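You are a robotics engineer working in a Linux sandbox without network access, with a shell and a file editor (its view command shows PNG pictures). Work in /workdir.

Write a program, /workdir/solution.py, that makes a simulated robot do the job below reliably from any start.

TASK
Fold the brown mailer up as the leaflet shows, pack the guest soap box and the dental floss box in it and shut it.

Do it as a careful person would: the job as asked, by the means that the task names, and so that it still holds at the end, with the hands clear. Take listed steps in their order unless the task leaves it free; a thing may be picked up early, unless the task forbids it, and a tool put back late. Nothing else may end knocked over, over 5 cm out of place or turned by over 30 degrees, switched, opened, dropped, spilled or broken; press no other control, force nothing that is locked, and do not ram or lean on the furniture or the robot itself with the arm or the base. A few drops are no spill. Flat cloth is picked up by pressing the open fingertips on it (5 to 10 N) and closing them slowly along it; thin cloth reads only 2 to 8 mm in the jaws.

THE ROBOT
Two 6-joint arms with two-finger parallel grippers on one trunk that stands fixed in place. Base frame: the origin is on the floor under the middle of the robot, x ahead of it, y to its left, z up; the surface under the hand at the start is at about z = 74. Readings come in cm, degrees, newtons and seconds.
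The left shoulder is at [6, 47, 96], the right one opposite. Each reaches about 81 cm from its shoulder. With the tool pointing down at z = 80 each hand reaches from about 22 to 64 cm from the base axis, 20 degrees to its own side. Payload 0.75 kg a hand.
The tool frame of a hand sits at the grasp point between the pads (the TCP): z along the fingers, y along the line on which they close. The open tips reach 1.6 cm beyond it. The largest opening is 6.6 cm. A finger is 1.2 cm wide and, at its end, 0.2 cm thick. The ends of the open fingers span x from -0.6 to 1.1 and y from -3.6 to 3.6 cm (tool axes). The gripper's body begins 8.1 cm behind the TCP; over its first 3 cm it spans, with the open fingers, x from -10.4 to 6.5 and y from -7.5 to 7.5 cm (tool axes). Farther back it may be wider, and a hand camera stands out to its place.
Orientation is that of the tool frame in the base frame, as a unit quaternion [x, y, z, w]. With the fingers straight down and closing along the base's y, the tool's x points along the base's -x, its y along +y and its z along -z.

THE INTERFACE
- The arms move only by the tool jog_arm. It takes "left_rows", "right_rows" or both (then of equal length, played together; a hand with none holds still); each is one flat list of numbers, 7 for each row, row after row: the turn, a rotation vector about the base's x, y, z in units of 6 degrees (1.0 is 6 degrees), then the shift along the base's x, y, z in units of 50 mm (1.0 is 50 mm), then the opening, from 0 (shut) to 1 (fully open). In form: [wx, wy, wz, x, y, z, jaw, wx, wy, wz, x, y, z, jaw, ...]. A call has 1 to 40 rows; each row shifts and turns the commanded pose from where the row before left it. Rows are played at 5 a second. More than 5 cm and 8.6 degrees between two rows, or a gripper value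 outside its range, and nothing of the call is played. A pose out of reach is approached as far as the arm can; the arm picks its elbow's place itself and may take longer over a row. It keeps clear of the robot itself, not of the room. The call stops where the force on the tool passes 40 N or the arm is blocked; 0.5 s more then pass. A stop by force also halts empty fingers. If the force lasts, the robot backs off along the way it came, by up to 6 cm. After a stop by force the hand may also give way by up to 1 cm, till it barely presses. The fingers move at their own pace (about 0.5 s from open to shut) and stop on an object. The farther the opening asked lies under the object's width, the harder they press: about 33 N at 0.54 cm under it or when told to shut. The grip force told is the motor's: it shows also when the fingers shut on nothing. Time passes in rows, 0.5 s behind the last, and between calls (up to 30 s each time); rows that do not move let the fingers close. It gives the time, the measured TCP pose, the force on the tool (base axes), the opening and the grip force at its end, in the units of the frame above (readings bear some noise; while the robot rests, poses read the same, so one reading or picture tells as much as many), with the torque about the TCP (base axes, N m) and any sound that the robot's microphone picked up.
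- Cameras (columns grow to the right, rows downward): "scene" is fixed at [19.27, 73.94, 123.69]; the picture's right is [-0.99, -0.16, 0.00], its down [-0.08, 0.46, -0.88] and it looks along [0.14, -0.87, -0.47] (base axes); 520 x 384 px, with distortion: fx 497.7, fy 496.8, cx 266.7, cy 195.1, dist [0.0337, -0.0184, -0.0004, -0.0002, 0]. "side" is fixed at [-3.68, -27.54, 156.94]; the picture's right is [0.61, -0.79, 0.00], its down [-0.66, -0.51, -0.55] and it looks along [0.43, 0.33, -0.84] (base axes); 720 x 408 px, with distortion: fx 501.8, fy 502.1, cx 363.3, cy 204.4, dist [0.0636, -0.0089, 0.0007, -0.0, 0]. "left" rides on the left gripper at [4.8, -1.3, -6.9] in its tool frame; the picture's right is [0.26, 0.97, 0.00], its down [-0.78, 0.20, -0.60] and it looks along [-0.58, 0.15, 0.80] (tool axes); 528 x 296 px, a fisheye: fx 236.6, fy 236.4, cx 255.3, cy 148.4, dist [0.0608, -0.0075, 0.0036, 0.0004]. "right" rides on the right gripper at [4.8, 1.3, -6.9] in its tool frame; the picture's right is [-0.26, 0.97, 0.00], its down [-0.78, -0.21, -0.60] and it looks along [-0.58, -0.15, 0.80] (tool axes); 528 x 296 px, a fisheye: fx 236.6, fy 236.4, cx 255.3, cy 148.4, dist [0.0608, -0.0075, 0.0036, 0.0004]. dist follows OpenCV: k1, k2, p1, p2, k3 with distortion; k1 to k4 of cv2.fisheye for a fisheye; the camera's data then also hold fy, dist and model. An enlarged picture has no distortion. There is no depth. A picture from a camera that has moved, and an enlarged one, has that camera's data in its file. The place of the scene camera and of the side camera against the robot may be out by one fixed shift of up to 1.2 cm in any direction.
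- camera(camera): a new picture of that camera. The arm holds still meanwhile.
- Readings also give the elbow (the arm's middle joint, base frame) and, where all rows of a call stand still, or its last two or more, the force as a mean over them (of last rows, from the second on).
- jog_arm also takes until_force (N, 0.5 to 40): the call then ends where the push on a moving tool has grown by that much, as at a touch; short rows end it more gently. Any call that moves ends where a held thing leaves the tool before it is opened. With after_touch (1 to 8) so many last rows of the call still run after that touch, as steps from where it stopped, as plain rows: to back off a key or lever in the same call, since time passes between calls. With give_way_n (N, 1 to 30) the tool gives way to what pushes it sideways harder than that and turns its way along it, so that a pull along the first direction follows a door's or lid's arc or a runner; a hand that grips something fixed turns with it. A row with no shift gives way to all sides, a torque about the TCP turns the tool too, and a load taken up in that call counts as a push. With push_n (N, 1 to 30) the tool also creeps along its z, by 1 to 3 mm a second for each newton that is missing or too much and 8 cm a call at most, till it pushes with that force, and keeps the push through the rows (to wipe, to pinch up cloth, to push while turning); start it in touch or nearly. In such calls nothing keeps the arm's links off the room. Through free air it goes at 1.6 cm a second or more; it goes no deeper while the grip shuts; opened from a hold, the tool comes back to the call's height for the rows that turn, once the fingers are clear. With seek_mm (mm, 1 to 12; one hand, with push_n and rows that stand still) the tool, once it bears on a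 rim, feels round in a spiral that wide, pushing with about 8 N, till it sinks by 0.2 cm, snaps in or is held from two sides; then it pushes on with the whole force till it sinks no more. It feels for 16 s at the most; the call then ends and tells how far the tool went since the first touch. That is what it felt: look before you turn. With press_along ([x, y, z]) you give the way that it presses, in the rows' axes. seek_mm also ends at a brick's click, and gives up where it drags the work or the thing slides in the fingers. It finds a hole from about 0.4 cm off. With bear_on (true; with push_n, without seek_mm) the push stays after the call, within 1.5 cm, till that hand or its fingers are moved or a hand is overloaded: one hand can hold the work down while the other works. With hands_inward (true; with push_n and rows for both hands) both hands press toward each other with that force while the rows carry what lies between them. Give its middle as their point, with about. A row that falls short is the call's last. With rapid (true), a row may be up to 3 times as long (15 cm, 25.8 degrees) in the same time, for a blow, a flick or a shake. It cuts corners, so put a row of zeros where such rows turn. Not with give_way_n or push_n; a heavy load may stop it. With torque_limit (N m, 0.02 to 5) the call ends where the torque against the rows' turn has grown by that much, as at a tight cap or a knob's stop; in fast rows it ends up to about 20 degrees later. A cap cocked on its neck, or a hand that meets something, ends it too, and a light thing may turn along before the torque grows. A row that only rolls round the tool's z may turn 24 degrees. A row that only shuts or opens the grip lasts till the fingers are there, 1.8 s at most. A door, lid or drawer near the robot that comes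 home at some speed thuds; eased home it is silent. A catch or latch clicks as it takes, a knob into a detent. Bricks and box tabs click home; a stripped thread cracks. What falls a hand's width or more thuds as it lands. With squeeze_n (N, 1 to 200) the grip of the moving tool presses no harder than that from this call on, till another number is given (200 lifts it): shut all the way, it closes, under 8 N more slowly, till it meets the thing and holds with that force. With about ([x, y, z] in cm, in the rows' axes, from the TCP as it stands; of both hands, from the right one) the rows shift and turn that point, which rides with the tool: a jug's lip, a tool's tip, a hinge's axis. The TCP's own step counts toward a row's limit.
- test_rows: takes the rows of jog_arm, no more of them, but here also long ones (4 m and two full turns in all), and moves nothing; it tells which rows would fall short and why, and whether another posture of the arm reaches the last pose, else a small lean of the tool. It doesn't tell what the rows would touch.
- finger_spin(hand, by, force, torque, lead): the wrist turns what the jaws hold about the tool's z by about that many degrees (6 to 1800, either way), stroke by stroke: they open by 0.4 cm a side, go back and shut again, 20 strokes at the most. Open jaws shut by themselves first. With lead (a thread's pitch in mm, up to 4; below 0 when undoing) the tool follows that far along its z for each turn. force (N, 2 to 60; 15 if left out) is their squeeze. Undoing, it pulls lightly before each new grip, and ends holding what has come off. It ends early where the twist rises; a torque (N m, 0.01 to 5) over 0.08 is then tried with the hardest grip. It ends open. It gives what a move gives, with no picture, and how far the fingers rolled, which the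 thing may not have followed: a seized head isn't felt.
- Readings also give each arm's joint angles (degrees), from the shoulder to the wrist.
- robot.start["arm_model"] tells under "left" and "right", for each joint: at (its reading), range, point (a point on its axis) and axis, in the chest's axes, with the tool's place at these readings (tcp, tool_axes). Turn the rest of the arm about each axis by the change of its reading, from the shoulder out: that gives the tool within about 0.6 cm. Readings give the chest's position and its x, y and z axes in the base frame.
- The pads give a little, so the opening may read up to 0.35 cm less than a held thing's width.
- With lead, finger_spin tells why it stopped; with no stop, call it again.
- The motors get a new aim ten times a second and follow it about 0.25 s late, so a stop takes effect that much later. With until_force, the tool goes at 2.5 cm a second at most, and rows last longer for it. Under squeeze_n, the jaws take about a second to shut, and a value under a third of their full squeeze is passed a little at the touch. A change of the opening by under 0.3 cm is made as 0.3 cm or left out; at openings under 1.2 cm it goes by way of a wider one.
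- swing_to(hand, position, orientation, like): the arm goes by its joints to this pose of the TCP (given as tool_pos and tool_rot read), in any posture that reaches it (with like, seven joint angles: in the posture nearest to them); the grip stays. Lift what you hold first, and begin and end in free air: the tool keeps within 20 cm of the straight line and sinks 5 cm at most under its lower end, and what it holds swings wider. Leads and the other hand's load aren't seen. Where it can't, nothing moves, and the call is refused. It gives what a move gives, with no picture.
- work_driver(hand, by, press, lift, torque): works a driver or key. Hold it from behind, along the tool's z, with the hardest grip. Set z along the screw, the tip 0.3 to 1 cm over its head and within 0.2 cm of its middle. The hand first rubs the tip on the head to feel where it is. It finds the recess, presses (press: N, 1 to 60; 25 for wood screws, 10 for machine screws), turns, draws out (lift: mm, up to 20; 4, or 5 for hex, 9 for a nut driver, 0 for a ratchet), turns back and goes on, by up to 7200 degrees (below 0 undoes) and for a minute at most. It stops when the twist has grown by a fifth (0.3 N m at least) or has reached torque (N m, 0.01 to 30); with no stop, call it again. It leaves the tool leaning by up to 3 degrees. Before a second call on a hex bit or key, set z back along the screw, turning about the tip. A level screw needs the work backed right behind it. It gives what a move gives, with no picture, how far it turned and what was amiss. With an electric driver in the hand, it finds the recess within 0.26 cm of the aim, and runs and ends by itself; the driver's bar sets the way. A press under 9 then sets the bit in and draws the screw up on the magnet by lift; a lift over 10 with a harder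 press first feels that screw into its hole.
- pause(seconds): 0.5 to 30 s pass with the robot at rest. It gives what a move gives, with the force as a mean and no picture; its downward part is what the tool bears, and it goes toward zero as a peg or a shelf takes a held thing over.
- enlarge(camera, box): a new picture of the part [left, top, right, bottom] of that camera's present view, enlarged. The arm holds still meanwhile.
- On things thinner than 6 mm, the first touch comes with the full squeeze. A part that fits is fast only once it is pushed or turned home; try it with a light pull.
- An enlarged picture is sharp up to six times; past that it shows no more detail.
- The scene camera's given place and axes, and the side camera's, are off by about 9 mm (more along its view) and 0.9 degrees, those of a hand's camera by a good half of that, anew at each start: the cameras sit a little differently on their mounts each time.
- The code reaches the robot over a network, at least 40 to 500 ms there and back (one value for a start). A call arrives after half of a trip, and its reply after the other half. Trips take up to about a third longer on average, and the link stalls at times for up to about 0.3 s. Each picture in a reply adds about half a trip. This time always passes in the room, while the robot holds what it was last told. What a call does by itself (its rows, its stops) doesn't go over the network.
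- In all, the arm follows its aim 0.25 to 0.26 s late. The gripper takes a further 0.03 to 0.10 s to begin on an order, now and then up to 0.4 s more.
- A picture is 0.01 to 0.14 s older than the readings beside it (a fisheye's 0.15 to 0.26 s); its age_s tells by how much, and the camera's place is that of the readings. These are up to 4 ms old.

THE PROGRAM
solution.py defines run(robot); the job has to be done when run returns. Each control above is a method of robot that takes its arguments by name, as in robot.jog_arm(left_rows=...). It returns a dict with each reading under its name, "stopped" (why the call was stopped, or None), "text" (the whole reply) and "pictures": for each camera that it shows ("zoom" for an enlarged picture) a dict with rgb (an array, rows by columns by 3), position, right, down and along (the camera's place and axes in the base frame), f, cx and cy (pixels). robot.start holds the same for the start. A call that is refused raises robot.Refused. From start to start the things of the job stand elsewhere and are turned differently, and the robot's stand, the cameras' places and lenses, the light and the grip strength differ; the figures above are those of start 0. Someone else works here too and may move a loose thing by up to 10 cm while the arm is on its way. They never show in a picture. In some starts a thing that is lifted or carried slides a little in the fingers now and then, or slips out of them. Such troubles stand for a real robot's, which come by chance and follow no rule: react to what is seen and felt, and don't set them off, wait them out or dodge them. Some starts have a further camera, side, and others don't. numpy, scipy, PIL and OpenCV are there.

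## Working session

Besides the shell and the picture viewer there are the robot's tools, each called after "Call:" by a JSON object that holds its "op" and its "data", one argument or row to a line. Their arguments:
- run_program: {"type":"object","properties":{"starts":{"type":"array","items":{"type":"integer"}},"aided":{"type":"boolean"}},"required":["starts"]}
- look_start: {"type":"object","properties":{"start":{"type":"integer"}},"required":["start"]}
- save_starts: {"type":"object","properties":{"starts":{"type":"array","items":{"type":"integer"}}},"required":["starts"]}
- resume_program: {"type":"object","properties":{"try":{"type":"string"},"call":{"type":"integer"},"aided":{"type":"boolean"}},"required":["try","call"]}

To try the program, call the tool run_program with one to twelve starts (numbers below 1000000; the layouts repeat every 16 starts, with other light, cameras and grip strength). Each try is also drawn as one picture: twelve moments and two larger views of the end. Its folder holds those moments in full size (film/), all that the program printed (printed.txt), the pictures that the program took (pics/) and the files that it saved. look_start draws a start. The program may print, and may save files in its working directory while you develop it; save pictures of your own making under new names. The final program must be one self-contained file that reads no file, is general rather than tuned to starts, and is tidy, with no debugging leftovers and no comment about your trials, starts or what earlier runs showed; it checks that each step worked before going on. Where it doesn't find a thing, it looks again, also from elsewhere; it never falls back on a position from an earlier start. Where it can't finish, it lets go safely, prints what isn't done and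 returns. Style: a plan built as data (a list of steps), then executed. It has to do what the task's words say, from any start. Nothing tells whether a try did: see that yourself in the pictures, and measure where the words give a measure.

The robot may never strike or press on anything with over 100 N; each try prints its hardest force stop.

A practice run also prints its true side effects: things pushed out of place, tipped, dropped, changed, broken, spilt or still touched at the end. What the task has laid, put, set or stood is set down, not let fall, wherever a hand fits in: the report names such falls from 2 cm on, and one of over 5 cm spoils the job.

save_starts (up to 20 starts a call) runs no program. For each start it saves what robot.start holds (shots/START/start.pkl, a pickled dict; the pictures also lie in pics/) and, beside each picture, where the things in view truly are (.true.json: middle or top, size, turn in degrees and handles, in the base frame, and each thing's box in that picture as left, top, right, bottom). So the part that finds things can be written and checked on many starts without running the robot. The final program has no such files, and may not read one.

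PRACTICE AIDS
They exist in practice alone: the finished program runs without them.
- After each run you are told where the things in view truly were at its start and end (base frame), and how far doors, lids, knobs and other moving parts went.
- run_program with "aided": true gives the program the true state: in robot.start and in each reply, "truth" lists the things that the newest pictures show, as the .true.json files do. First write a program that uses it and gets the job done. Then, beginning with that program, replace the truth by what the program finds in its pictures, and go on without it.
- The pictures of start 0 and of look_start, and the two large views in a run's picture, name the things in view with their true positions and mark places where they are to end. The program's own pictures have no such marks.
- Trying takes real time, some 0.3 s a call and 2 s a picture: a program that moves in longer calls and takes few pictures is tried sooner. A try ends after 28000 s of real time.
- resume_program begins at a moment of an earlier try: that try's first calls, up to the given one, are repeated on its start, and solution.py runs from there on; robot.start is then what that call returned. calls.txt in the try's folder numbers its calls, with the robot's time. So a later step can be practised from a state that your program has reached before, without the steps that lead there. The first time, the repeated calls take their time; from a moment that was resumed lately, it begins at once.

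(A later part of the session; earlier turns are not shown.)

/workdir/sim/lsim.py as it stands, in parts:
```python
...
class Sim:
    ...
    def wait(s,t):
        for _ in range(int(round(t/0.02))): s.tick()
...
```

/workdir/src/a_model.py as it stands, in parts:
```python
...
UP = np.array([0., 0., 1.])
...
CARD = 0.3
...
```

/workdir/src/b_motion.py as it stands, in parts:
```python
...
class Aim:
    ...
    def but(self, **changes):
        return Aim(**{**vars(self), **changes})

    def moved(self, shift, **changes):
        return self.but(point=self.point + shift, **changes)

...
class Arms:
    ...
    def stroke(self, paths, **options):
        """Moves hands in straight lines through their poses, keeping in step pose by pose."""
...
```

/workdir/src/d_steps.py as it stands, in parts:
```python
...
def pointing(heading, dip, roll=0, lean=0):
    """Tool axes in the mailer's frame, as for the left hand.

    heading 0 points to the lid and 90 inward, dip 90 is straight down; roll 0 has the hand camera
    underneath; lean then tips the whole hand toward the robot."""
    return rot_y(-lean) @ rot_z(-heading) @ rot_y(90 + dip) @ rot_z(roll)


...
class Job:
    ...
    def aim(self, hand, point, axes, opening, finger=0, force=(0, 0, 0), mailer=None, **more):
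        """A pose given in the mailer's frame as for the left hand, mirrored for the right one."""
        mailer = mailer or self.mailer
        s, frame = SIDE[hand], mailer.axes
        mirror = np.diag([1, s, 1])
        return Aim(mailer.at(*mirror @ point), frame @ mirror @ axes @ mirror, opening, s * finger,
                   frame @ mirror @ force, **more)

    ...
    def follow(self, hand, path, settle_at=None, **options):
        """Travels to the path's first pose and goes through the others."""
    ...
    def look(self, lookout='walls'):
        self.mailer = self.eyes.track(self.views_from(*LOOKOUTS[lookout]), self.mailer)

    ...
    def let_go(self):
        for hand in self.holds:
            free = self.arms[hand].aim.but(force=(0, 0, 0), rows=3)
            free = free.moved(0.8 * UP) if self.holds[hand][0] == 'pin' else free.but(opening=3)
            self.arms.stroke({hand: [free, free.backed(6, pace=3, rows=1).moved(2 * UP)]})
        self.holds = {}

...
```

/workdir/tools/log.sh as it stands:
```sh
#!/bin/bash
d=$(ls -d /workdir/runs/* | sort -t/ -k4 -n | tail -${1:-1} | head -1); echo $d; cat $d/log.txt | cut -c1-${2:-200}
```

```bash
cd /workdir; cat sim/lsim.py; cat sim/dev.py
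```

```text
# local replica of the robot + mailer, for prototyping only
import numpy as np, mujoco, cv2, pickle, sys
from scipy.spatial import ConvexHull
exec(open('/workdir/src/a_model.py').read())
LAY={0:(27.7,3.2,-115,43,25.8,35.5,-22.6),1:(32.8,1,-114,45.9,35.8,29.4,-27.3),2:(34.9,-9.3,-129,39.8,27.1,32.8,-36.1),3:(43.6,0.8,-157,67.2,34.4,26.8,-20),4:(28,-10.1,-110,40.8,23.8,49.5,-33.3),5:(33.5,3.7,-78,43.1,23.4,38.7,-28.7),6:(32.1,-5,-96,46.5,18.6,26.6,-31.5),7:(30.2,-1.9,-87,42.1,24.3,35.5,-29.1),8:(33.1,7.1,-77,53.9,39,34.6,-19.8),9:(34.1,-5.6,-97,51.6,15.1,39.5,-30.1),10:(32.9,-10.9,-54,41.5,24.1,32.9,-35.7),11:(34.4,-5.4,-62,41.8,21.6,37.5,-50.4),12:(34.1,-6.1,-87,43.4,26.5,46.2,-27),13:(37.3,-2.1,-58,39.4,23.9,35.4,-27),14:(36.5,-8.7,-126,43.9,28.7,46.5,-39.4),15:(37.5,-8,-113,44.5,18,40.9,-38.6),
 -1:(33,0,-90,46,38,44,-38)}
def S(v,k=0.01): return ' '.join('%.6g'%(x*k) for x in np.ravel(v))
class Refused(Exception): pass
class Sim:
    Refused=Refused
    def __init__(s,layout=-1,seed=0,noise=1.0,**kw):
        rng=s.rng=np.random.default_rng(seed); s.noise=noise; U=lambda a,b:(a+b)/2+(rng.uniform(a,b)-(a+b)/2)*(noise>0)
        P=s.P=dict(k=U(1.2,1.8),mu_f=U(0.8,1.1),mu_c=U(0.35,0.6),mu_t=U(0.33,0.55),set0=0.49,set1=0.6,dens=U(0.04,0.06),sag=U(0.175,0.215)); P.update(kw)
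        L=LAY[layout]; meshes=[]; s.shapes={}
        def geom(V,col,extra=''):
            n='g%d'%len(meshes); V=np.asarray(V,float); meshes.append(''); s.shapes[n]=(V,col)
            lo,hi=V.min(0),V.max(0)
            if len(V)==8 and np.all((np.abs(V-lo)<1e-9)|(np.abs(V-hi)<1e-9)): return f'<geom name="{n}" type="box" pos="{S((lo+hi)/2)}" size="{S((hi-lo)/2)}" {extra}/>'
            meshes[-1]=f'<mesh name="{n}" vertex="{S(V)}"/>'
            return f'<geom name="{n}" type="mesh" mesh="{n}" {extra}/>'
        arms='';act='';eq='';ex=''
        s.K=np.array([84,270,210,90,150,30.]); FR=np.array([0.25,2.0,1.55,0.1,0.2,0.06]); s.play=np.array([0.03,0.34,0.05,0.12,0.1,0.1])*U(0.7,1.3)
        for h,sg in SIDE.items():
            z=-sg; fr=FR*U(0.85,1.15); D=s.K*0.07; A=[0.3,0.4,0.3,0.05,0.08,0.02]; col=(60,60,64) if sg>0 else (75,60,60)
            J=lambda i,ax:f'<joint name="{h}{i}" axis="{ax}" frictionloss="{fr[i]}" damping="{D[i]}" armature="{A[i]}" solimpfriction="0.999 0.9999 0.001" solreffriction="0.004 1"/>'
            ct=f'contype="{2 if sg>0 else 4}" conaffinity="{5 if sg>0 else 3}" priority="2"'; c2=ct+' friction="0.6"'
            I=lambda m,p:f'<inertial pos="{S(p)}" mass="{m}" diaginertia="{m*.003} {m*.003} {m*.003}"/>'
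            e=rot_y(ELBOW_BEND)[:,2]*UPPER_ARM; parts=hand_parts(h,0)
            fing=''.join(f'<body name="{h}_finger{i}" gravcomp="1">{I(0.05,(0,0,-5))}<joint name="{h}f{i}" type="slide" axis="0 {d} 0" range="-0.001 0.033" damping="150" armature="1"/>{geom(parts[i],col,ct+" condim=%r friction=%r"%("4","%g 0.003"%P["mu_f"]))}</body>' for i,d in((0,1),(1,-1)))
            arms+=f'''<body name="{h}_waist" pos="{S(shoulder(h))}" gravcomp="1">{I(.5,(0,0,0))}{J(0,f"0 0 {z}")}<body name="{h}_upper" gravcomp="1">{I(.8,e*.6)}{J(1,"0 1 0")}{geom(np.vstack([corners((-2,2),(-3,3),(0,)),corners((-2,2),(-3,3),(0,))+e]),col,c2)}
<body name="{h}_fore" pos="{S(e)}" gravcomp="1">{I(.4,(0,0,12))}{J(2,"0 1 0")}{geom(corners((-2,2),(-2.5,2.5),(0,20)),col,c2)}<body name="{h}_roll" pos="0 0 0.30" gravcomp="1">{I(.3,(0,0,-4))}{J(3,f"0 0 {z}")}{geom(corners((-2,2),(-3.5,3.5),(-10,1.5)),col,c2)}
<body name="{h}_wrist" gravcomp="1">{I(.2,(0,0,4))}{J(4,"0 1 0")}{geom(corners((-3.7,1.7),(-2.5,2.5),(0,3)),col,c2)}<body name="{h}_hand" pos="0 0 {WRIST_TO_TCP/100}" gravcomp="1">{I(.5,(0,0,-11))}{J(5,f"0 0 {z}")}{"".join(geom(p,col,c2) for p in parts[2:])}{fing}</body></body></body></body></body></body>'''
            act+=''.join(f'<position joint="{h}{i}" kp="{s.K[i]}"/>' for i in range(6))+f'<position joint="{h}f0" kp="24000" forcerange="-66 66"/>'
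            eq+=f'<joint joint1="{h}f0" joint2="{h}f1" solref="0.004 1" solimp="0.99 0.999 0.001"/>'
        cc=f'density="{P["dens"]/CARD*1000}" friction="{P["mu_c"]}"'
        def slab(poly,col=(190,150,100)): return geom([(u,v,z) for u,v in poly for z in(0,CARD)],col,cc)
        rect=lambda a,b,c,d:[(a,c),(b,c),(b,d),(a,d)]
        def body(n):
            p=PANELS[n]; kids=''.join(body(k) for k in PANELS if PANELS[k]['parent']==n)
            if n=='bottom':
                g=slab(rect(-5.15,5.15,-8,8))+''.join(slab(rect(*r)) for t in(1,-1) for r in((-5.15,-1.07,t*8,t*8.82),(1.07,5.15,t*8,t*8.82),(-1.07,1.07,t*8.44,t*8.82)))
                return f'<body name="bottom" pos="{S((L[0],L[1],74.001))}" euler="0 0 {np.radians(L[2]+90)}"><joint name="m" type="free" armature="0.00002"/>{g}{kids}</body>'
            o=p['outline']; on=np.abs((o-p['pivot'][:2])@np.array([-p['axis'][1],p['axis'][0]]))<1e-6; ln=np.ptp(o[on]@p['axis'][:2]); k=P['k']*ln/100
            col=(205,140,90) if 'ear' in n else (200,170,90) if 'wing' in n or n=='tuck' else (175,150,115) if 'inner' in n else (190,150,100)
            if n!='front': g=slab(o,col)
            if n=='front': g=slab(rect(-10.9,-5.15,1.15,8.49))+slab(rect(-10.9,-5.15,-1.15,-8.49))+slab(rect(-10.0,-5.15,-1.15,1.15))
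            if 'inner' in n: t=np.sign(o[0,1]); g+=slab(rect(-.9,.9,t*20.85,t*21.15),col)
            return f'<body name="{n}"><joint name="{n}" pos="{S(p["pivot"])}" axis="{S(p["axis"],1)}" range="{np.radians(P.get("low",-5))} {np.radians(140)}" stiffness="{k}" damping="{k*0.03}" frictionloss="{k*0.023}" armature="0.00002" solimplimit="0.99 0.999 0.001" solreflimit="0.004 1" solimpfriction="0.99 0.999 0.001" solreffriction="0.004 1"/>{g}{kids}</body>'
        items=''
        for n,xy,sz,m,col in(('soap',L[3:5],(6.8,4.4,1.8),0.04,(235,150,180)),('floss',L[5:7],(5.2,4,1.7),0.018,(110,170,235))):
            items+=f'<body name="{n}" pos="{S((*xy,74+sz[2]/2))}" euler="0 0 {rng.uniform(-3,3)}"><freejoint name="{n}"/>{geom(corners(*[(-a/2,a/2) for a in sz]),col,"mass=%r friction=%r"%(str(m),"0.5"))}</body>'
        lx=P.get('leaf',L[0]+31)
        world=f'<geom name="table" type="plane" pos="0 0 0.74" size="2 2 .1" friction="{P["mu_t"]}" priority="1"/>'+geom(corners((20,85),(-60,60),(72,74)),(105,135,105),'contype="0" conaffinity="0"')
        world+='<body name="platform">'+geom(corners((-10,17.5),(-60,60),(60,84)),(90,90,90),'contype="0" conaffinity="6"')+'</body><body name="leaflet">'+geom([(lx+a+(z-74)*0.45,y,z) for a in(0,.5) for y in(-21,21) for z in(74,101)],(230,230,220))+'</body>'
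        mail=body('bottom')
        for h in SIDE: ex+=f'<exclude body1="{h} outer" body2="{h} inner"/>' if P.get('exc') else ''
        xml=f'''<mujoco><compiler angle="radian"/><option timestep="0.002" integrator="implicitfast" cone="elliptic" impratio="10"><flag multiccd="enable"/></option>
<default><geom solref="0.005 1" solimp="0.98 0.999 0.0005"/></default><asset>{"".join(meshes)}</asset><worldbody>{world}{arms}{mail}{items}</worldbody><contact>{ex}</contact><equality>{eq}</equality><actuator>{act}</actuator></mujoco>'''
        m=s.m=mujoco.MjModel.from_xml_string(xml); d=s.d=mujoco.MjData(m)
        s.qa={h:m.joint(h+'0').qposadr[0] for h in SIDE}; s.ca={'left':0,'right':7}; s.ha=np.array([m.joint(n).qposadr[0] for n in CREASES])
        s.off={h:rng.normal(0,1,6)*np.array([.08,.06,.08,.15,.15,.3])*noise for h in SIDE}
        s.st=dict(cmd={},q={},jaw={},lag={},back={},grip={},sq={},hist={})
        for h,p in(('left',(39.6,24.7,104)),('right',(39,-14.7,97.7))):
            s.st['cmd'][h]=(np.array(p),rot_y(180)); q=inverse(h,*s.st['cmd'][h])[0][0]; s.st['q'][h]=q; s.st['jaw'][h]=1.; s.st['lag'][h]=q.copy(); s.st['back'][h]=q.copy(); s.st['grip'][h]=0.033; s.st['sq'][h]=33; s.st['hist'][h]=[np.r_[q,1]]*6
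            d.qpos[s.qa[h]:s.qa[h]+8]=np.r_[np.radians(q+s.off[h]),.033,.033]
        s.film=[]; s.events={}; s.tag=''; s.maxF=0; s.calls=0; s.faces=None
        mujoco.mj_forward(m,d); s.wait(1); s.start=s.read()
    def save(s): return dict(st=pickle.dumps(s.st),qpos=s.d.qpos.copy(),qvel=s.d.qvel.copy(),spring=s.m.qpos_spring.copy(),t=s.d.time,ctrl=s.d.ctrl.copy())
    def load(s,z): s.st=pickle.loads(z['st']); s.d.qpos[:]=z['qpos']; s.d.qvel[:]=z['qvel']; s.m.qpos_spring[:]=z['spring']; s.d.time=z['t']; s.d.ctrl[:]=z['ctrl']; s.film=[]; mujoco.mj_forward(s.m,s.d)
    def sag(s,h):
        d=s.d; w=d.body(h+'_roll').xpos; t=d.body(h+'_hand').xipos; e=d.body(h+'_fore').xpos; o=shoulder(h)/100; a=unit((w-o)[:2])
        return np.r_[0,s.P['sag']*9.81*((0.82*(e-o)+0.45*(w-o)+0.8*(t-o))[:2]@a),0,0,0,0]
    def tick(s):
        st=s.st; d=s.d; m=s.m
        for h in SIDE:
            H=st['hist'][h]; H.append(np.r_[st['q'][h],st['jaw'][h]]); a=H.pop(0)
            st['lag'][h]+=(a[:6]-st['lag'][h])*0.3; st['back'][h]=np.clip(st['back'][h],st['lag'][h]-s.play,st['lag'][h]+s.play)
            c=s.ca[h]; d.ctrl[c:c+6]=np.radians(st['back'][h]+s.off[h]+s.sag(h))
            st['grip'][h]+=np.clip(a[6]*0.033-(0.002 if a[6]<0.01 else 0)-st['grip'][h],-.0013,.0013); d.ctrl[c+6]=st['grip'][h]; m.actuator_forcerange[c+6]=(-2*min(33,st['sq'][h]),66)
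        mujoco.mj_step(m,d,10)
        th=(d.qpos[s.ha]-0.2)*1.09; r=m.qpos_spring[s.ha]; r=np.maximum(r,s.P['set0']*th); m.qpos_spring[s.ha]=r+np.maximum(0,s.P['set1']*th-r)*0.02/3.5
        n=int(round(d.time/0.02))
        if n%10==0: s.film.append((d.time,s.tag,d.qpos.copy()))
        if n%5==0:
            f=np.zeros(6); B=m.geom_bodyid[d.contact.geom]
            for i in np.nonzero((B>2).any(1)&(B<19).any(1)&((B>2)&(B<19)).any(1))[0]:
                a,b=m.body(B[i,0]).name,m.body(B[i,1]).name; mujoco.mj_contactForce(m,d,i,f)
                k=(s.tag,)+tuple(sorted((a.rstrip('01'),b.rstrip('01')))); e=s.events.setdefault(k,[d.time,0]); e[1]=max(e[1],f[0])
    def wait(s,t):
        for _ in range(int(round(t/0.02))): s.tick()
    def joints(s,h): return np.degrees(s.d.qpos[s.qa[h]:s.qa[h]+6])-s.off[h]
    def wrench(s,h):
        q=s.joints(h); p,R,ax,pt=forward(h,q); a=s.qa[h]; tau=-s.d.actuator_force[s.ca[h]:s.ca[h]+6]+s.m.dof_damping[a:a+6]*s.d.qvel[a:a+6]
        Jt=np.c_[np.cross(ax,(p-pt)/100),ax*0.1]; w=np.linalg.solve(Jt.T@Jt+1e-4*np.eye(6),Jt.T@tau); return w[:3],w[3:]*0.1
    def read(s,stopped=None):
        r=dict(clock=s.d.time,stopped=stopped,text='',pictures={})
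        for h in SIDE:
            q=s.joints(h); p,R,_,_=forward(h,q); F,T=s.wrench(h); a=s.qa[h]
            r.update({h+'_tool_pos':p.round(2).tolist(),h+'_tool_rot':Rotation.from_matrix(R).as_quat().round(3).tolist(),h+'_wrist_force':(F+s.rng.normal(0,.4,3)).round(1).tolist(),h+'_wrist_torque':T.round(2).tolist(),h+'_grip_width':round(max(0,s.d.qpos[a+6:a+8].sum()*100),2),h+'_gripper_force':round(abs(s.d.actuator_force[s.ca[h]+6])/2,1),h+'_joint angles':np.insert(q,2,0).round(1).tolist()})
        return r
    def aim(s,h,p,R):
        sets,short=inverse(h,p,R); q0=s.st['q'][h]; q=min((q0+wrap(q-q0) for q in sets),key=lambda q:np.abs(q-q0).sum()); qc=np.clip(q,JOINT_LOW-3,JOINT_HIGH+3)
        if short>0.05 or np.abs(q-qc).max()>0.5: e=s.events.setdefault((s.tag,h,'LIMIT%d'%(np.abs(q-qc).argmax() if short<=0.05 else 9)),[s.d.time,0]); e[1]=max(e[1],short,np.abs(q-qc).max())
        return qc
    def pause(s,seconds): s.wait(seconds+0.2); return s.read()
    def jog_arm(s,left_rows=None,right_rows=None,squeeze_n=None):
        rows={h:np.reshape(r,(-1,7)) for h,r in(('left',left_rows),('right',right_rows)) if r is not None}; s.calls+=1
        n={len(r) for r in rows.values()}; assert len(n)==1; n=n.pop(); assert 1<=n<=40
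        for r in rows.values():
            if np.linalg.norm(r[:,:3],axis=1).max()*6>8.6 or np.linalg.norm(r[:,3:6],axis=1).max()>1 or r[:,6].min()<0 or r[:,6].max()>1: raise Refused('row too long')
        s.wait(0.1); st=s.st; stopped=None
        for h in rows:
            if squeeze_n: st['sq'][h]=squeeze_n
        for i in range(n):
            q0={h:st['q'][h].copy() for h in rows}; q1={}
            for h,r in rows.items():
                p,R=st['cmd'][h]; st['cmd'][h]=(p+r[i,3:6]*5,from_rotvec(r[i,:3]*6)@R); q1[h]=s.aim(h,st['cmd'][h][0]+s.rng.normal(0,.06,3)*s.noise,from_rotvec(s.rng.normal(0,.25,3)*s.noise)@st['cmd'][h][1]) if np.abs(r[i,:6]).max()>1e-3 else q0[h]; st['jaw'][h]=r[i,6]
            N=max(10,int(max(np.abs(q1[h]-q0[h]).max() for h in rows)/2.5))
            for k in range(N):
                for h in rows: st['q'][h]=q0[h]+(q1[h]-q0[h])*(k+1)/N
                s.tick()
                if k%5==4:
                    for h in rows:
                        F=np.linalg.norm(s.wrench(h)[0]); s.maxF=max(s.maxF,F)
                        if F>40: stopped=f'stopped in row {i+1} ({h} hand): the force on the tool passed its limit'
                if stopped: break
            if stopped:
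                s.events[(s.tag,'STOP',stopped[:32])]=[s.d.time,40]
                for h in SIDE: q=s.joints(h)-s.sag(h); st['q'][h]=q; st['cmd'][h]=forward(h,q)[:2]
                break
        s.wait(0.5); r=s.read(stopped); s.wait(0.1); return r
    def swing_to(s,hand,position,orientation,like=None):
        st=s.st; st['cmd'][hand]=(np.array(position),Rotation.from_quat(orientation).as_matrix()); q0=st['q'][hand].copy()
        if like is not None: st['q'][hand]=np.delete(like,2)
        q1=s.aim(hand,*st['cmd'][hand]); N=max(15,int(np.abs(q1-q0).max()))
        for k in range(N): st['q'][hand]=q0+(q1-q0)*(k+1)/N; s.tick()
        s.wait(0.7); return s.read()
    def truth(s):
        b=s.d.body('bottom'); R=b.xmat.reshape(3,3)
        return np.r_[b.xpos[:2]*100,np.degrees(np.arctan2(R[1,0],R[0,0])),np.degrees(s.d.qpos[s.ha])]
    def item(s,n):
        b=s.d.body(n); R=b.xmat.reshape(3,3); return np.r_[b.xpos*100,np.degrees(np.arctan2(R[1,0],R[0,0])),np.degrees(np.arccos(min(1,R[2,2])))]
    def render(s,qpos,at,az,el,half,W=330,H=280):
        m=s.m
        if s.faces is None:
            s.faces=[]; s.d2=mujoco.MjData(m)
            for n,(V,col) in s.shapes.items():
                E=np.unique(ConvexHull(V).equations.round(4),axis=0); fs=[]
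                for e in E:
                    i=np.nonzero(np.abs(V@e[:3]+e[3])<0.02)[0]; fs.append((e[:3],i))
                s.faces.append((m.geom(n).bodyid[0],V,np.array(col),fs))
        d=s.d2; d.qpos[:]=qpos; mujoco.mj_kinematics(m,d)
        f=-vec(cos(az)*cos(el),sin(az)*cos(el),sin(el)); r=vec(-sin(az),cos(az),0); C=np.stack([r,np.cross(f,r),f],1); k=W/2/half
        W2,H2,k=W*2,H*2,k*2; im=np.full((H2,W2,3),235,np.uint8); Z=np.full((H2,W2),1e9,np.float32)
        for b,V,col,fs in s.faces:
            if b in(1,2) and (f[0]>0.3 if b==1 else f[0]<-0.3): continue
            R=d.xmat[b].reshape(3,3); X=((V@R.T+d.xpos[b]*100)-at)@C*k+(W2/2,H2/2,0)
            for n,i in fs:
                nw=R@n; n=nw@C
                if n[2]>-1e-3: continue
                x=X[i]; lo=np.maximum(np.floor(x[:,:2].min(0)),0).astype(int); hi=np.minimum(np.ceil(x[:,:2].max(0))+1,(W2,H2)).astype(int)
                if (hi<=lo).any(): continue
                M=np.zeros((hi[1]-lo[1],hi[0]-lo[0]),np.uint8); poly=cv2.convexHull(((x[:,:2]-lo)*8).round().astype(np.int32)); cv2.fillConvexPoly(M,poly,1,shift=3); cv2.polylines(M,[poly],True,2,1,shift=3)
                z=np.clip(x[0,2]-(n[0]*(np.arange(lo[0],hi[0],dtype=np.float32)-x[0,0])[None]+n[1]*(np.arange(lo[1],hi[1],dtype=np.float32)-x[0,1])[:,None])/n[2],x[:,2].min(),x[:,2].max())
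                Zs=Z[lo[1]:hi[1],lo[0]:hi[0]]; w=(M>0)&(z<Zs); Zs[w]=z[w]; c=np.minimum(255,col*(0.75+0.25*nw@vec(.3,.45,.84)-0.25*n[2])); I=im[lo[1]:hi[1],lo[0]:hi[0]]; I[w]=c; I[w&(M==2)]=c*0.45
        return cv2.resize(im,(W,H),interpolation=cv2.INTER_AREA)
if __name__=='__main__':
    import time
    s=Sim(); t=time.time(); s.wait(5); print(time.time()-t,s.d.ncon,s.start,[s.m.body(i).name for i in range(s.m.nbody)])
    t=time.time(); im=s.render(s.d.qpos,vec(35,0,80),200,30,45,800,500); print(time.time()-t); cv2.imwrite('/workdir/view/a.png',im[...,::-1])
# dev.py FROM TO [seed=..] [film=n] [view=az,el;az,el] [t=a,b] [half=..] [at=u,v,z] [P overrides]
import sys,os,pickle
sys.path.insert(0,'/workdir/sim')
from lsim import *
np.set_printoptions(precision=1,suppress=True,linewidth=200)
for f in('b_motion','c_vision','d_steps'): exec(compile(open(f'/workdir/src/{f}.py').read(),f'/workdir/src/{f}.py','exec'))
class Eyes:
    def __init__(s,robot,arms): s.sim=robot
    def view(s,h): return None
    def track(s,m=None,*a,**k):
        m=Mailer(0,0,0); m.state=s.sim.truth()+s.sim.rng.normal(0,1,3+len(CREASES))*np.r_[.08,.08,.3,[1.5]*len(CREASES)]*s.sim.noise; return m
    def item(s,n): t=s.sim.item(n); return t[[0,1,3]]+s.sim.rng.normal(0,1,3)*(.1,.1,1.5)*s.sim.noise
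Job.survey=lambda s:setattr(s,'mailer',s.eyes.track())
def short(t): return 'M %.1f %.1f %.0f | '%tuple(t[:3])+' '.join('%s=%.0f'%(''.join(w[0] for w in n.split()) if ' ' in n else n,a) for n,a in zip(CREASES,t[3:]) if abs(a)>2.5)
def state(job): return pickle.dumps(({h:vars(a) for h,a in job.arms.arms.items()},{k:v for k,v in vars(job).items() if k not in('arms','eyes')}))
def restore(job,z):
    A,J=pickle.loads(z)
    for h in SIDE: vars(job.arms[h]).update(A[h])
    vars(job).update(J)
def go(a,b,seed=0,noise=1,save=True,quiet=False,layout=-1,**kw):
    sim=Sim(layout,seed,noise,**kw); job=Job(sim)
    if a>0: z=pickle.load(open(f'/workdir/sim/snap{a}.pkl','rb')); sim.load(z[0]); restore(job,z[1])
    for i in range(a,b+1):
        st=PLAN[i]; sim.tag='%d'%i; n0=len(sim.film)
        try: getattr(job,st[0])(*st[1:])
        except Failed as e: print('FAILED',repr(e))
        if not quiet:
            print(i,st,'t=%.0f'%sim.d.time,short(sim.truth()))
            if len(sim.film)>n0:
                T=np.degrees([f[2][sim.ha] for f in sim.film[n0:]]); print('     max',short(np.r_[0,0,0,T.max(0)*(T.max(0)>T[-1]+8)])[13:],end=' |')
            print('    ','; '.join('%s/%s %.0fN@%.0f'%(k[1],k[2],v[1],v[0]) for k,v in sim.events.items() if k[0]==sim.tag).replace('left','L').replace('right','R').replace('_finger','f'))
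        if save: pickle.dump((sim.save(),state(job)),open(f'/workdir/sim/snap{i+1}.pkl','wb'))
    return sim,job
def film(sim,n,views,t=None,half=17,at=(0,0,6),cols=6,W=230,H=200):
    F=[f for f in sim.film if t is None or t[0]<=f[0]<=t[1]]; a=sim.m.joint('m').qposadr[0]
    Q=np.array([f[2] for f in F]); e=np.cumsum(np.r_[0,np.abs(np.diff(Q[:,sim.ha],axis=0)).max(1).clip(0,0.1)+0.1*np.abs(np.diff(Q[:,:16],axis=0)).max(1)+1e-5])
    cells=[]
    for k in np.searchsorted(e,np.linspace(e[-1]/n/2,e[-1],n)):
        f=F[min(k,len(F)-1)]; im=np.vstack([sim.render(f[2],np.r_[f[2][a:a+2]*100,74]+at,az,el,half,W,H) for az,el in views]); cv2.putText(im,'%s %.1f'%(f[1],f[0]),(3,12),0,0.4,(200,0,0),1); im[:,-1]=255; im[-2:]=255; cells.append(im)
    while len(cells)%cols: cells.append(cells[0]*0)
    cv2.imwrite('/workdir/view/a.png',np.vstack([np.hstack(cells[i:i+cols]) for i in range(0,len(cells),cols)])[...,::-1])
def trace(sim,h,t0,t1,every=1):
    d=mujoco.MjData(sim.m); last=None
    for t,tag,q in [f for f in sim.film if t0<=f[0]<=t1][::every]:
        if last is not None and np.abs(q-last).max()<2e-3: continue
        last=q; d.qpos[:]=q; mujoco.mj_kinematics(sim.m,d); b=d.body('bottom'); B=b.xmat.reshape(3,3); yaw=np.degrees(np.arctan2(B[1,0],B[0,0]))
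        T=[((d.body(h+'_finger%d'%i).xpos*100+d.body(h+'_hand').xmat.reshape(3,3)@TIP-np.r_[b.xpos[:2]*100,74])@rot_z(yaw)) for i in(0,1)]
        print('%.1f'%t,*['(%.2f %.2f %.2f)'%tuple(x) for x in T[:1+(np.linalg.norm(T[0]-T[1])>.2)]],short(np.r_[b.xpos[:2]*100,yaw,np.degrees(q[sim.ha])*(np.abs(q[sim.ha]-sim.film[0][2][sim.ha])>.05)]),'tilt %.0f'%np.degrees(np.arccos(min(1,B[2,2]))) if B[2,2]<.9995 else '')
if __name__=='__main__':
    kw={k:eval(v) for k,v in(x.split('=') for x in sys.argv[3:])}; fk={k:kw.pop(k) for k in('t','half','at','cols','W','H') if k in kw}; n=kw.pop('film',0); views=np.reshape(kw.pop('view',(200,30)),(-1,2)); seeds=kw.pop('seeds',None); tr=kw.pop('tr',None)
    a,b=int(sys.argv[1]),int(sys.argv[2])
    if seeds:
        from multiprocessing import Pool
        def one(sd):
            sim,job=go(a,b,seed=sd,save=False,quiet=True,**kw); bad=[k for k,v in sim.events.items() if 'STOP' in k or 'LIMIT' in k[2] or (not any('finger' in x for x in k) and v[1]>3)]
            return '%d k%.2f f%.2f c%.2f t%.2f '%(sd,*[sim.P[k] for k in('k','mu_f','mu_c','mu_t')])+short(sim.truth())+' '+' '.join('/'.join(k)[:30] for k in bad)
        for r in Pool(2).imap(one,range(1,seeds+1)): print(r)
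    else:
        sim,job=go(a,b,save=kw.pop('save','seed' not in kw),**kw)
        if tr: trace(sim,['right','left'][tr[0]],*tr[1:])
        if n: film(sim,n,views,**fk)
```

```bash
cd /workdir && cat exp/real.py tools/mk.py tools/ed.py
```

```text
# ======== practice harness
import pickle,base64,time,traceback
np.set_printoptions(precision=2,suppress=True,linewidth=200)
_log=open('log.txt','w')
def log(*a,**k): print(*a,file=_log,flush=True,**k)
def ab(n): return ''.join(w[0] for w in n.split()) if ' ' in n else n
def short(t,ref=None,lim=2.5): return 'M %.1f %.1f %.1f | '%tuple(t[:3])+' '.join('%s=%.0f'%(ab(n),a) for i,(n,a) in enumerate(zip(CREASES,t[3:])) if abs(a-(0 if ref is None else ref[3+i]))>lim)
NAMES={'back wall':'back','front wall':'front','lid':'lid','tuck flap':'tuck',**{f'{s} {a}':f'{s} {b}' for s in SIDE for a,b in(('outer wall','outer'),('wall top','top'),('inner wall','inner'),('back ear','back ear'),('front ear','front ear'),('lid wing','wing'))}}
class Spy:
    def __init__(s,robot): s.robot=robot; s.n=0; s.start=robot.start; s.Refused=robot.Refused; s.true=Mailer(0,0,0); s.things={}; s.scene=robot.start.get('pictures',{}).get('scene'); s.t=0; s.fresh=set(); s.note(robot.start); s.shown=s.true.state*0
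    def note(s,r):
        t=r.get('truth') or []; s.t=r.get('clock',s.t)
        for x in (t['things'] if isinstance(t,dict) else t):
            n=x['name'].replace('brown mailer ',''); s.things[n]=x
            if n=='brown mailer': s.true.state[:3]=(*x['centre'][:2],wrap(x['yaw']+90))
            if n in NAMES and 'now' in x: s.true[NAMES[n]]=x['now']; s.fresh.add(NAMES[n])
    def __getattr__(s,name):
        def f(**k):
            r=getattr(s.robot,name)(**k); s.n+=1; s.note(r)
            if r.get('stopped'): log('   STOP call',s.n,r['stopped'])
            if name not in('camera','enlarge'):
                for l in r['text'].split('\n'):
                    if l and not l.startswith(('left_','right_','left j','right j','chest','clock','stop')): log('   TXT call',s.n,l[:200])
            return r
        return f
    def zoom(s,P,half):
        p=s.scene; H,W=p['rgb'].shape[:2]; u,v=View(p).project(P); k=half*p['f']/np.linalg.norm(P-p['position'])
        a=min(k*W/H,W/2); k=a*H/W; u=np.clip(u,a,W-a); v=np.clip(v,k,H-k)
        return s.enlarge(camera='scene',box=[int(u-a),int(v-k),int(u+a),int(v+k)])
    def peek(s,tag,wide=True):
        if not s.things: return
        if wide: s.fresh=set(); s.zoom(s.true.at(0,0,7),14)
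        if 'left front ear' not in s.fresh and 40<s.true['front'] and s.true['left inner']<60: s.zoom(s.true.point('left front ear',-9,9),1.5)
        if not {'lid','tuck','left wing'}<=s.fresh and s.true['back']>40: s.zoom(s.true.point('lid',20,7),2.5)
        m=s.things['brown mailer']
        log('  ',tag,'c%d'%s.n,short(s.true.state,s.shown),'tilt %s'%m['tilt'] if m['tilt'] else ''); s.shown=np.where(np.abs(s.true.state-s.shown)>2.5,s.true.state,s.shown)
def run(robot):
    spy=Spy(robot); job=Job(spy); eyes=job.eyes; record=[]; step=[0]
    if STATE:
        A,J,E,S=pickle.loads(base64.b64decode(STATE))
        for h in SIDE: vars(job.arms[h]).update(A[h]); job.arms[h].read(robot.start); job.arms[h].aim=Aim(**A[h]['aim'])
        vars(job).update(J); vars(eyes).update(E); vars(spy).update(S)
        job.mailer=Mailer(0,0,0); job.mailer.state=job._m; spy.true.state=spy._t; spy.scene['rgb']=np.zeros(spy._shape,np.uint8); spy.camera(camera='scene')
    def keep(kind,views,**k): record.append(dict(kind=kind,step=step[0],call=spy.n,views=[(v.picture,v.hand,v.reading) for v in views],true=spy.true.state.copy(),things=dict(spy.things),cal=eyes.calibration.copy(),**k))
    track0,cal0,wait0=eyes.track,eyes.calibrate,job.arms.wait
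    def track(views,guess,*a,**k):
        t=time.time(); m=track0(views,guess,*a,**k); t=time.time()-t; spy.peek('look',False); spy.fresh=set(); keep('track',views,guess=guess.state.copy(),args=(a,k),got=m.state.copy())
        log('      err' if spy.things else '      saw',short(m.state-spy.true.state,lim=5))
        if USE_TRUTH and spy.things:
            far=np.abs(m.state-spy.true.state)>np.r_[1,1,3,[0]*len(CREASES)]; far[:3]=far[:3].any(); m.state=np.where(far,spy.true.state,m.state)
        return m
    def calibrate(views,guess,*a,**k):
        out=cal0(views,guess,*a,**k); keep('cal',views,guess=guess.state.copy()); log('   cal',guess.state[:3],out[0].state[:3],spy.true.state[:3],out[1:]); log(eyes.calibration.reshape(2,12)); return out
    stroke0=job.arms.stroke
    def stroke(paths,**k):
        stroke0(paths,**k)
        if VERBOSE and any(w in PLAN[step[0]][0] for w in VERBOSE):
            for h in paths: a=job.arms[h]; log('     ',h[0],'aim',job.mailer.local(a.aim.point),'d',job.mailer.local(a.pose(a.aim.finger).point)-job.mailer.local(a.aim.point),'F',a.force.round(),a.width)
    job.arms.stroke=stroke
    def wait(t):
        wait0(t)
        if t>=1: spy.peek('wait')
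    eyes.track,eyes.calibrate,job.arms.wait=track,calibrate,wait
    try:
        for i in range(FIRST,LAST+1):
            st=PLAN[i]; step[0]=i; log(i,st,'t=%.0f call %d'%(spy.t,spy.n))
            getattr(job,st[0])(*st[1:]); wait0(0.5)
            pickle.dump(({h:vars(a)|{'aim':vars(a.aim)} for h,a in job.arms.arms.items()},{k:v for k,v in vars(job).items() if k not in('arms','eyes','mailer')}|{'_m':job.mailer.state},{k:v for k,v in vars(eyes).items() if k not in('robot','arms','track','calibrate')},dict(n=spy.n,scene={**spy.scene,'rgb':None},_shape=spy.scene['rgb'].shape,_t=spy.true.state)),open('state%d.pkl'%(i+1),'wb'))
        spy.peek('end')
    except Exception: log(*[l for l in traceback.format_exc().split('\n') if '^^' not in l and '~~' not in l][-4:],sep='\n')
    pickle.dump(record,open('views.pkl','wb'))
# mk.py FIRST LAST [run-folder to resume from] [truth=0]
import sys,base64,pickle,glob
a=[x for x in sys.argv[1:] if '=' not in x]; kw=dict(x.split('=') for x in sys.argv[1:] if '=' in x)
src=''.join(open(f).read() for f in sorted(glob.glob('/workdir/src/[a-d]_*.py'))); state=''
if len(a)>2:
    d=glob.glob(f'/workdir/runs/{a[2]}*')[0]; b=open(f'{d}/state{a[0]}.pkl','rb').read(); state=base64.b64encode(b).decode(); print('resume',d.split('/')[-1],'call',pickle.loads(b)[3]['n'])
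extra=open(kw['extra']).read() if 'extra' in kw else ''
open('/workdir/solution.py','w').write(src+f'\nVERBOSE={[w for w in kw.get("v","").split(",") if w]}\nFIRST,LAST,USE_TRUTH,STATE={a[0]},{a[1]},{kw.get("truth",1)},{state!r}\n'+open('/workdir/exp/real.py').read()+extra)
# helpers for editing: sub(file, old, new); setdef(file, source) replaces or adds methods/functions by name
import re
def sub(f,a,b,n=1):
    s=open(f).read(); assert s.count(a)>=1,('missing',a); assert n==0 or s.count(a)==n,(s.count(a),a); open(f,'w').write(s.replace(a,b))
def _span(s,name,ind):
    m=list(re.finditer(r'^%s(def|class) %s\b'%(ind,name),s,re.M))
    if not m: return None
    assert len(m)==1,name; m=m[0]
    e=re.search(r'\n+(?= {0,%d}[^\s])'%len(ind),s[m.end():]); return m.start(),(m.end()+e.start() if e else len(s.rstrip()))
def setdef(f,src,after=None):
    src=src.strip('\n'); ind=re.match(' *',src).group(); s=open(f).read()
    for part in re.split(r'\n+(?=%s(?:def|class) )'%ind,src):
        name=re.match(r'\s*(?:def|class) (\w+)',part).group(1); sp=_span(s,name,ind)
        if sp: s=s[:sp[0]]+part+s[sp[1]:]
        else: e=_span(s,after,ind)[1]; s=s[:e]+('\n\n' if ind else '\n\n\n')+part+s[e:]
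        after=name
    open(f,'w').write(s)
def rmdef(f,name,ind='    '):
    s=open(f).read(); a,b=_span(s,name,ind); open(f,'w').write(s[:a].rstrip('\n')+s[b:])
def plan(src,f='src/d_steps.py'):
    s=open(f).read(); open(f,'w').write(s[:s.index('\nPLAN = ')]+'\nPLAN = '+src.strip()+'\n')
M,B,V,D=('src/%s.py'%n for n in('a_model','b_motion','c_vision','d_steps'))
```

View /workdir/start0/pics/000_side.png

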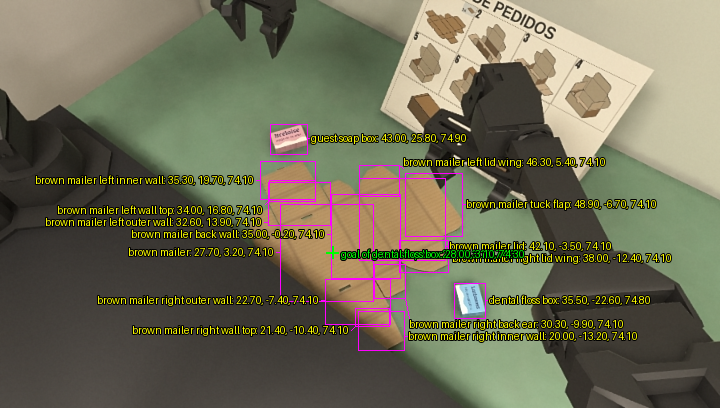

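```bash
cd /workdir && cat > exp/x5.py <<'EOF'

def flatten(self,hand,t):
    self.let_go()
    self.look()
    on=self.aim(hand,(6.2,12.0,CARD+0.15),pointing(90,65),0)
    self.follow(hand,[on.moved(5*UP),on.moved(2.2*UP),on.but(force=-5*UP,pace=0.6)],1)
    self.arms.wait(t)
    self.arms.stroke({hand:[on.moved(2*UP,pace=0.6),on.moved(5*UP)]})
    self.arms.wait(1)
Job.flatten=flatten
PLAN=[None]*8+[('flatten','left',1),('flatten','right',8),('raise_back','left')]
EOF
python3 tools/mk.py 8 10 026 extra=exp/x5.py v=raise
```

```text
resume 026_start1 call 135
```

Call:
{"op": "resume_program", "data": {
  "try": "026_start1",
  "call": 135,
  "aided": true
}}

```text
start 1: the program ran to its end; ended at 256 s after 46 calls; force stops 0; side effects: order box is still touched; order box front is still touched; picture: runs/028_start1/film.png
truly, at the start (base frame, cm): brown mailer middle [32.8, 1.0, 74.1], turned -114.0 degrees; guest soap box middle [45.9, 35.8, 74.9], turned 141.0 degrees; brown mailer inside top [33.2, 0.8, 74.3], turned -114.0 degrees; dental floss box middle [29.4, -27.3, 74.8], turned 27.0 degrees; brown mailer left front ear middle [30.0, 14.0, 74.1], turned to -0.0 degrees (shut 90.0, open 0.0); brown mailer left outer wall middle [37.7, 11.7, 74.1], turned to -0.0 degrees (shut 90.0, open 0.0); brown mailer right wall top middle [26.6, -12.7, 74.1], turned to -0.0 degrees (shut 90.0, open 0.0); brown mailer left wall top middle [39.0, 14.6, 74.1], turned to -0.0 degrees (shut 90.0, open 0.0); brown mailer right inner wall middle [25.3, -15.5, 74.1], turned to -0.0 degrees (shut 90.0, open 0.0); brown mailer right outer wall middle [27.9, -9.7, 74.1], turned to -0.0 degrees (shut 90.0, open 0.0); brown mailer left inner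 wall middle [40.3, 17.5, 74.1], turned to -0.0 degrees (shut 90.0, open 0.0); brown mailer right front ear middle [21.1, -5.5, 74.1], turned to -0.0 degrees (shut 90.0, open 0.0); brown mailer right back ear middle [35.5, -12.1, 74.1], turned to 0.0 degrees (shut 90.0, open 0.0); brown mailer front wall middle [25.5, 4.3, 74.1], turned to 0.0 degrees (shut 90.0, open 0.0); brown mailer left back ear middle [44.4, 7.5, 74.1], turned to 0.0 degrees (shut 90.0, open 0.0); brown mailer right lid wing middle [43.3, -14.6, 74.1], turned to 0.0 degrees (shut 90.0, open 0.0)
truly, at the end (base frame, cm): brown mailer middle [37.6, 0.2, 74.2], turned -81.0 degrees; guest soap box middle [45.9, 35.8, 74.9], turned 141.0 degrees; brown mailer inside top [38.0, 0.2, 74.3], turned -81.0 degrees; dental floss box middle [29.4, -27.3, 74.8], turned 27.0 degrees; brown mailer right front ear middle [31.5, -11.7, 74.2], turned to 1.4 degrees (shut 90.0, open 0.0); brown mailer left lid wing middle [49.6, 11.9, 80.9], turned to 1.4 degrees (shut 90.0, open 0.0); brown mailer front wall middle [29.7, -1.1, 74.1], turned to -0.0 degrees (shut 90.0, open 0.0); brown mailer right outer wall middle [39.4, -11.5, 74.2], turned to 0.8 degrees (shut 90.0, open 0.0); brown mailer left back ear middle [43.0, 11.8, 76.1], turned to 8.1 degrees (shut 90.0, open 0.0); brown mailer right wall top middle [39.9, -14.7, 74.2], turned to 0.7 degrees (shut 90.0, open 0.0); brown mailer right inner wall middle [40.4, -17.7, 75.0], turned to 12.9 degrees (shut 90.0, open 0.0); brown mailer left wall top middle [35.3, 15.0, 74.2], turned to 0.6 degrees (shut 90.0, open 0.0); brown mailer left inner wall middle [34.9, 18.0, 74.7], turned to 11.2 degrees (shut 90.0, open 0.0); brown mailer left outer wall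 middle [35.8, 11.8, 74.2], turned to 0.1 degrees (shut 90.0, open 0.0); brown mailer right back ear middle [46.4, -9.3, 76.0], turned to 5.5 degrees (shut 90.0, open 0.0); brown mailer back wall middle [45.0, 1.3, 75.9], turned to 37.9 degrees (shut 90.0, open 0.0)
truly, parts that move: brown mailer left front ear turns from 90 (shut) to 0 (open) degrees: -0 at the start, -0 to -0 on the way, 0 at the end; brown mailer left outer wall turns from 90 (shut) to 0 (open) degrees: -0 at the start, -0 to 1.8 on the way, 0.1 at the end; brown mailer right wall top turns from 90 (shut) to 0 (open) degrees: -0 at the start, -0 to 0.7 on the way, 0.7 at the end; brown mailer left wall top turns from 90 (shut) to 0 (open) degrees: -0 at the start, -0 to 0.6 on the way, 0.6 at the end; brown mailer right inner wall turns from 90 (shut) to 0 (open) degrees: -0 at the start, -0 to 12.9 on the way, 12.9 at the end; brown mailer right outer wall turns from 90 (shut) to 0 (open) degrees: -0 at the start, -0.1 to 0.8 on the way, 0.8 at the end; brown mailer left inner wall turns from 90 (shut) to 0 (open) degrees: -0 at the start, -0 to 11.2 on the way, 11.2 at the end; brown mailer right front ear turns from 90 (shut) to 0 (open) degrees: -0 at the start, -0 to 1.4 on the way, 1.4 at the end
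```

```bash
cd /workdir && tools/log.sh
```

```text
/workdir/runs/028_start1
8 ('flatten', 'left', 1) t=189 call 136
   look c140 M 39.6 -0.1 -1.0 | back=23 lbe=19 li=11 rbe=18 ri=13 
      err M -0.1 0.1 -0.3 | 
   wait c145 M 39.5 0.0 -2.0 | lbe=-0 tilt 7
   wait c148 M 39.5 0.0 -2.0 | lbe=8 
9 ('flatten', 'right', 8) t=202 call 149
   look c153 M 39.5 0.0 -2.0 |  
      err M -0.1 0.1 -0.7 | 
   wait c159 M 39.1 -0.2 0.0 | lid=5 rbe=-2 tilt 9
   wait c162 M 39.0 -0.2 0.0 | lid=1 rbe=5 
10 ('raise_back', 'left') t=222 call 163
      r aim [-6.15 -6.74  1.49] d [-0.02 -0.19  0.02] F [-2. -3.  6.] 6.37
      r aim [-6.15 -6.74  0.69] d [-0.16 -0.11  0.21] F [-2. -3. 27.] 6.37
   look c171 M 39.0 -0.2 0.0 |  
      err M -0.1 0.2 -0.1 | 
      l aim [13.11 14.    1.87] d [-0.11  0.14  0.22] F [-8.  2.  4.] 6.59
      l aim [13.11 14.    1.87] d [-0.08 -0.02  0.09] F [-8.  4.  3.] 6.59
      l aim [1.46 7.2  3.22] d [-0.18  0.76 -1.03] F [4. 3. 6.] 6.59
   wait c178 M 36.0 0.8 18.0 | back=75 
      l aim [ 8.57 16.    6.26] d [-0.24  0.04 -0.25] F [ 8. -3. -7.] 6.59
   end c181 M 37.6 0.2 9.0 | back=38 
```

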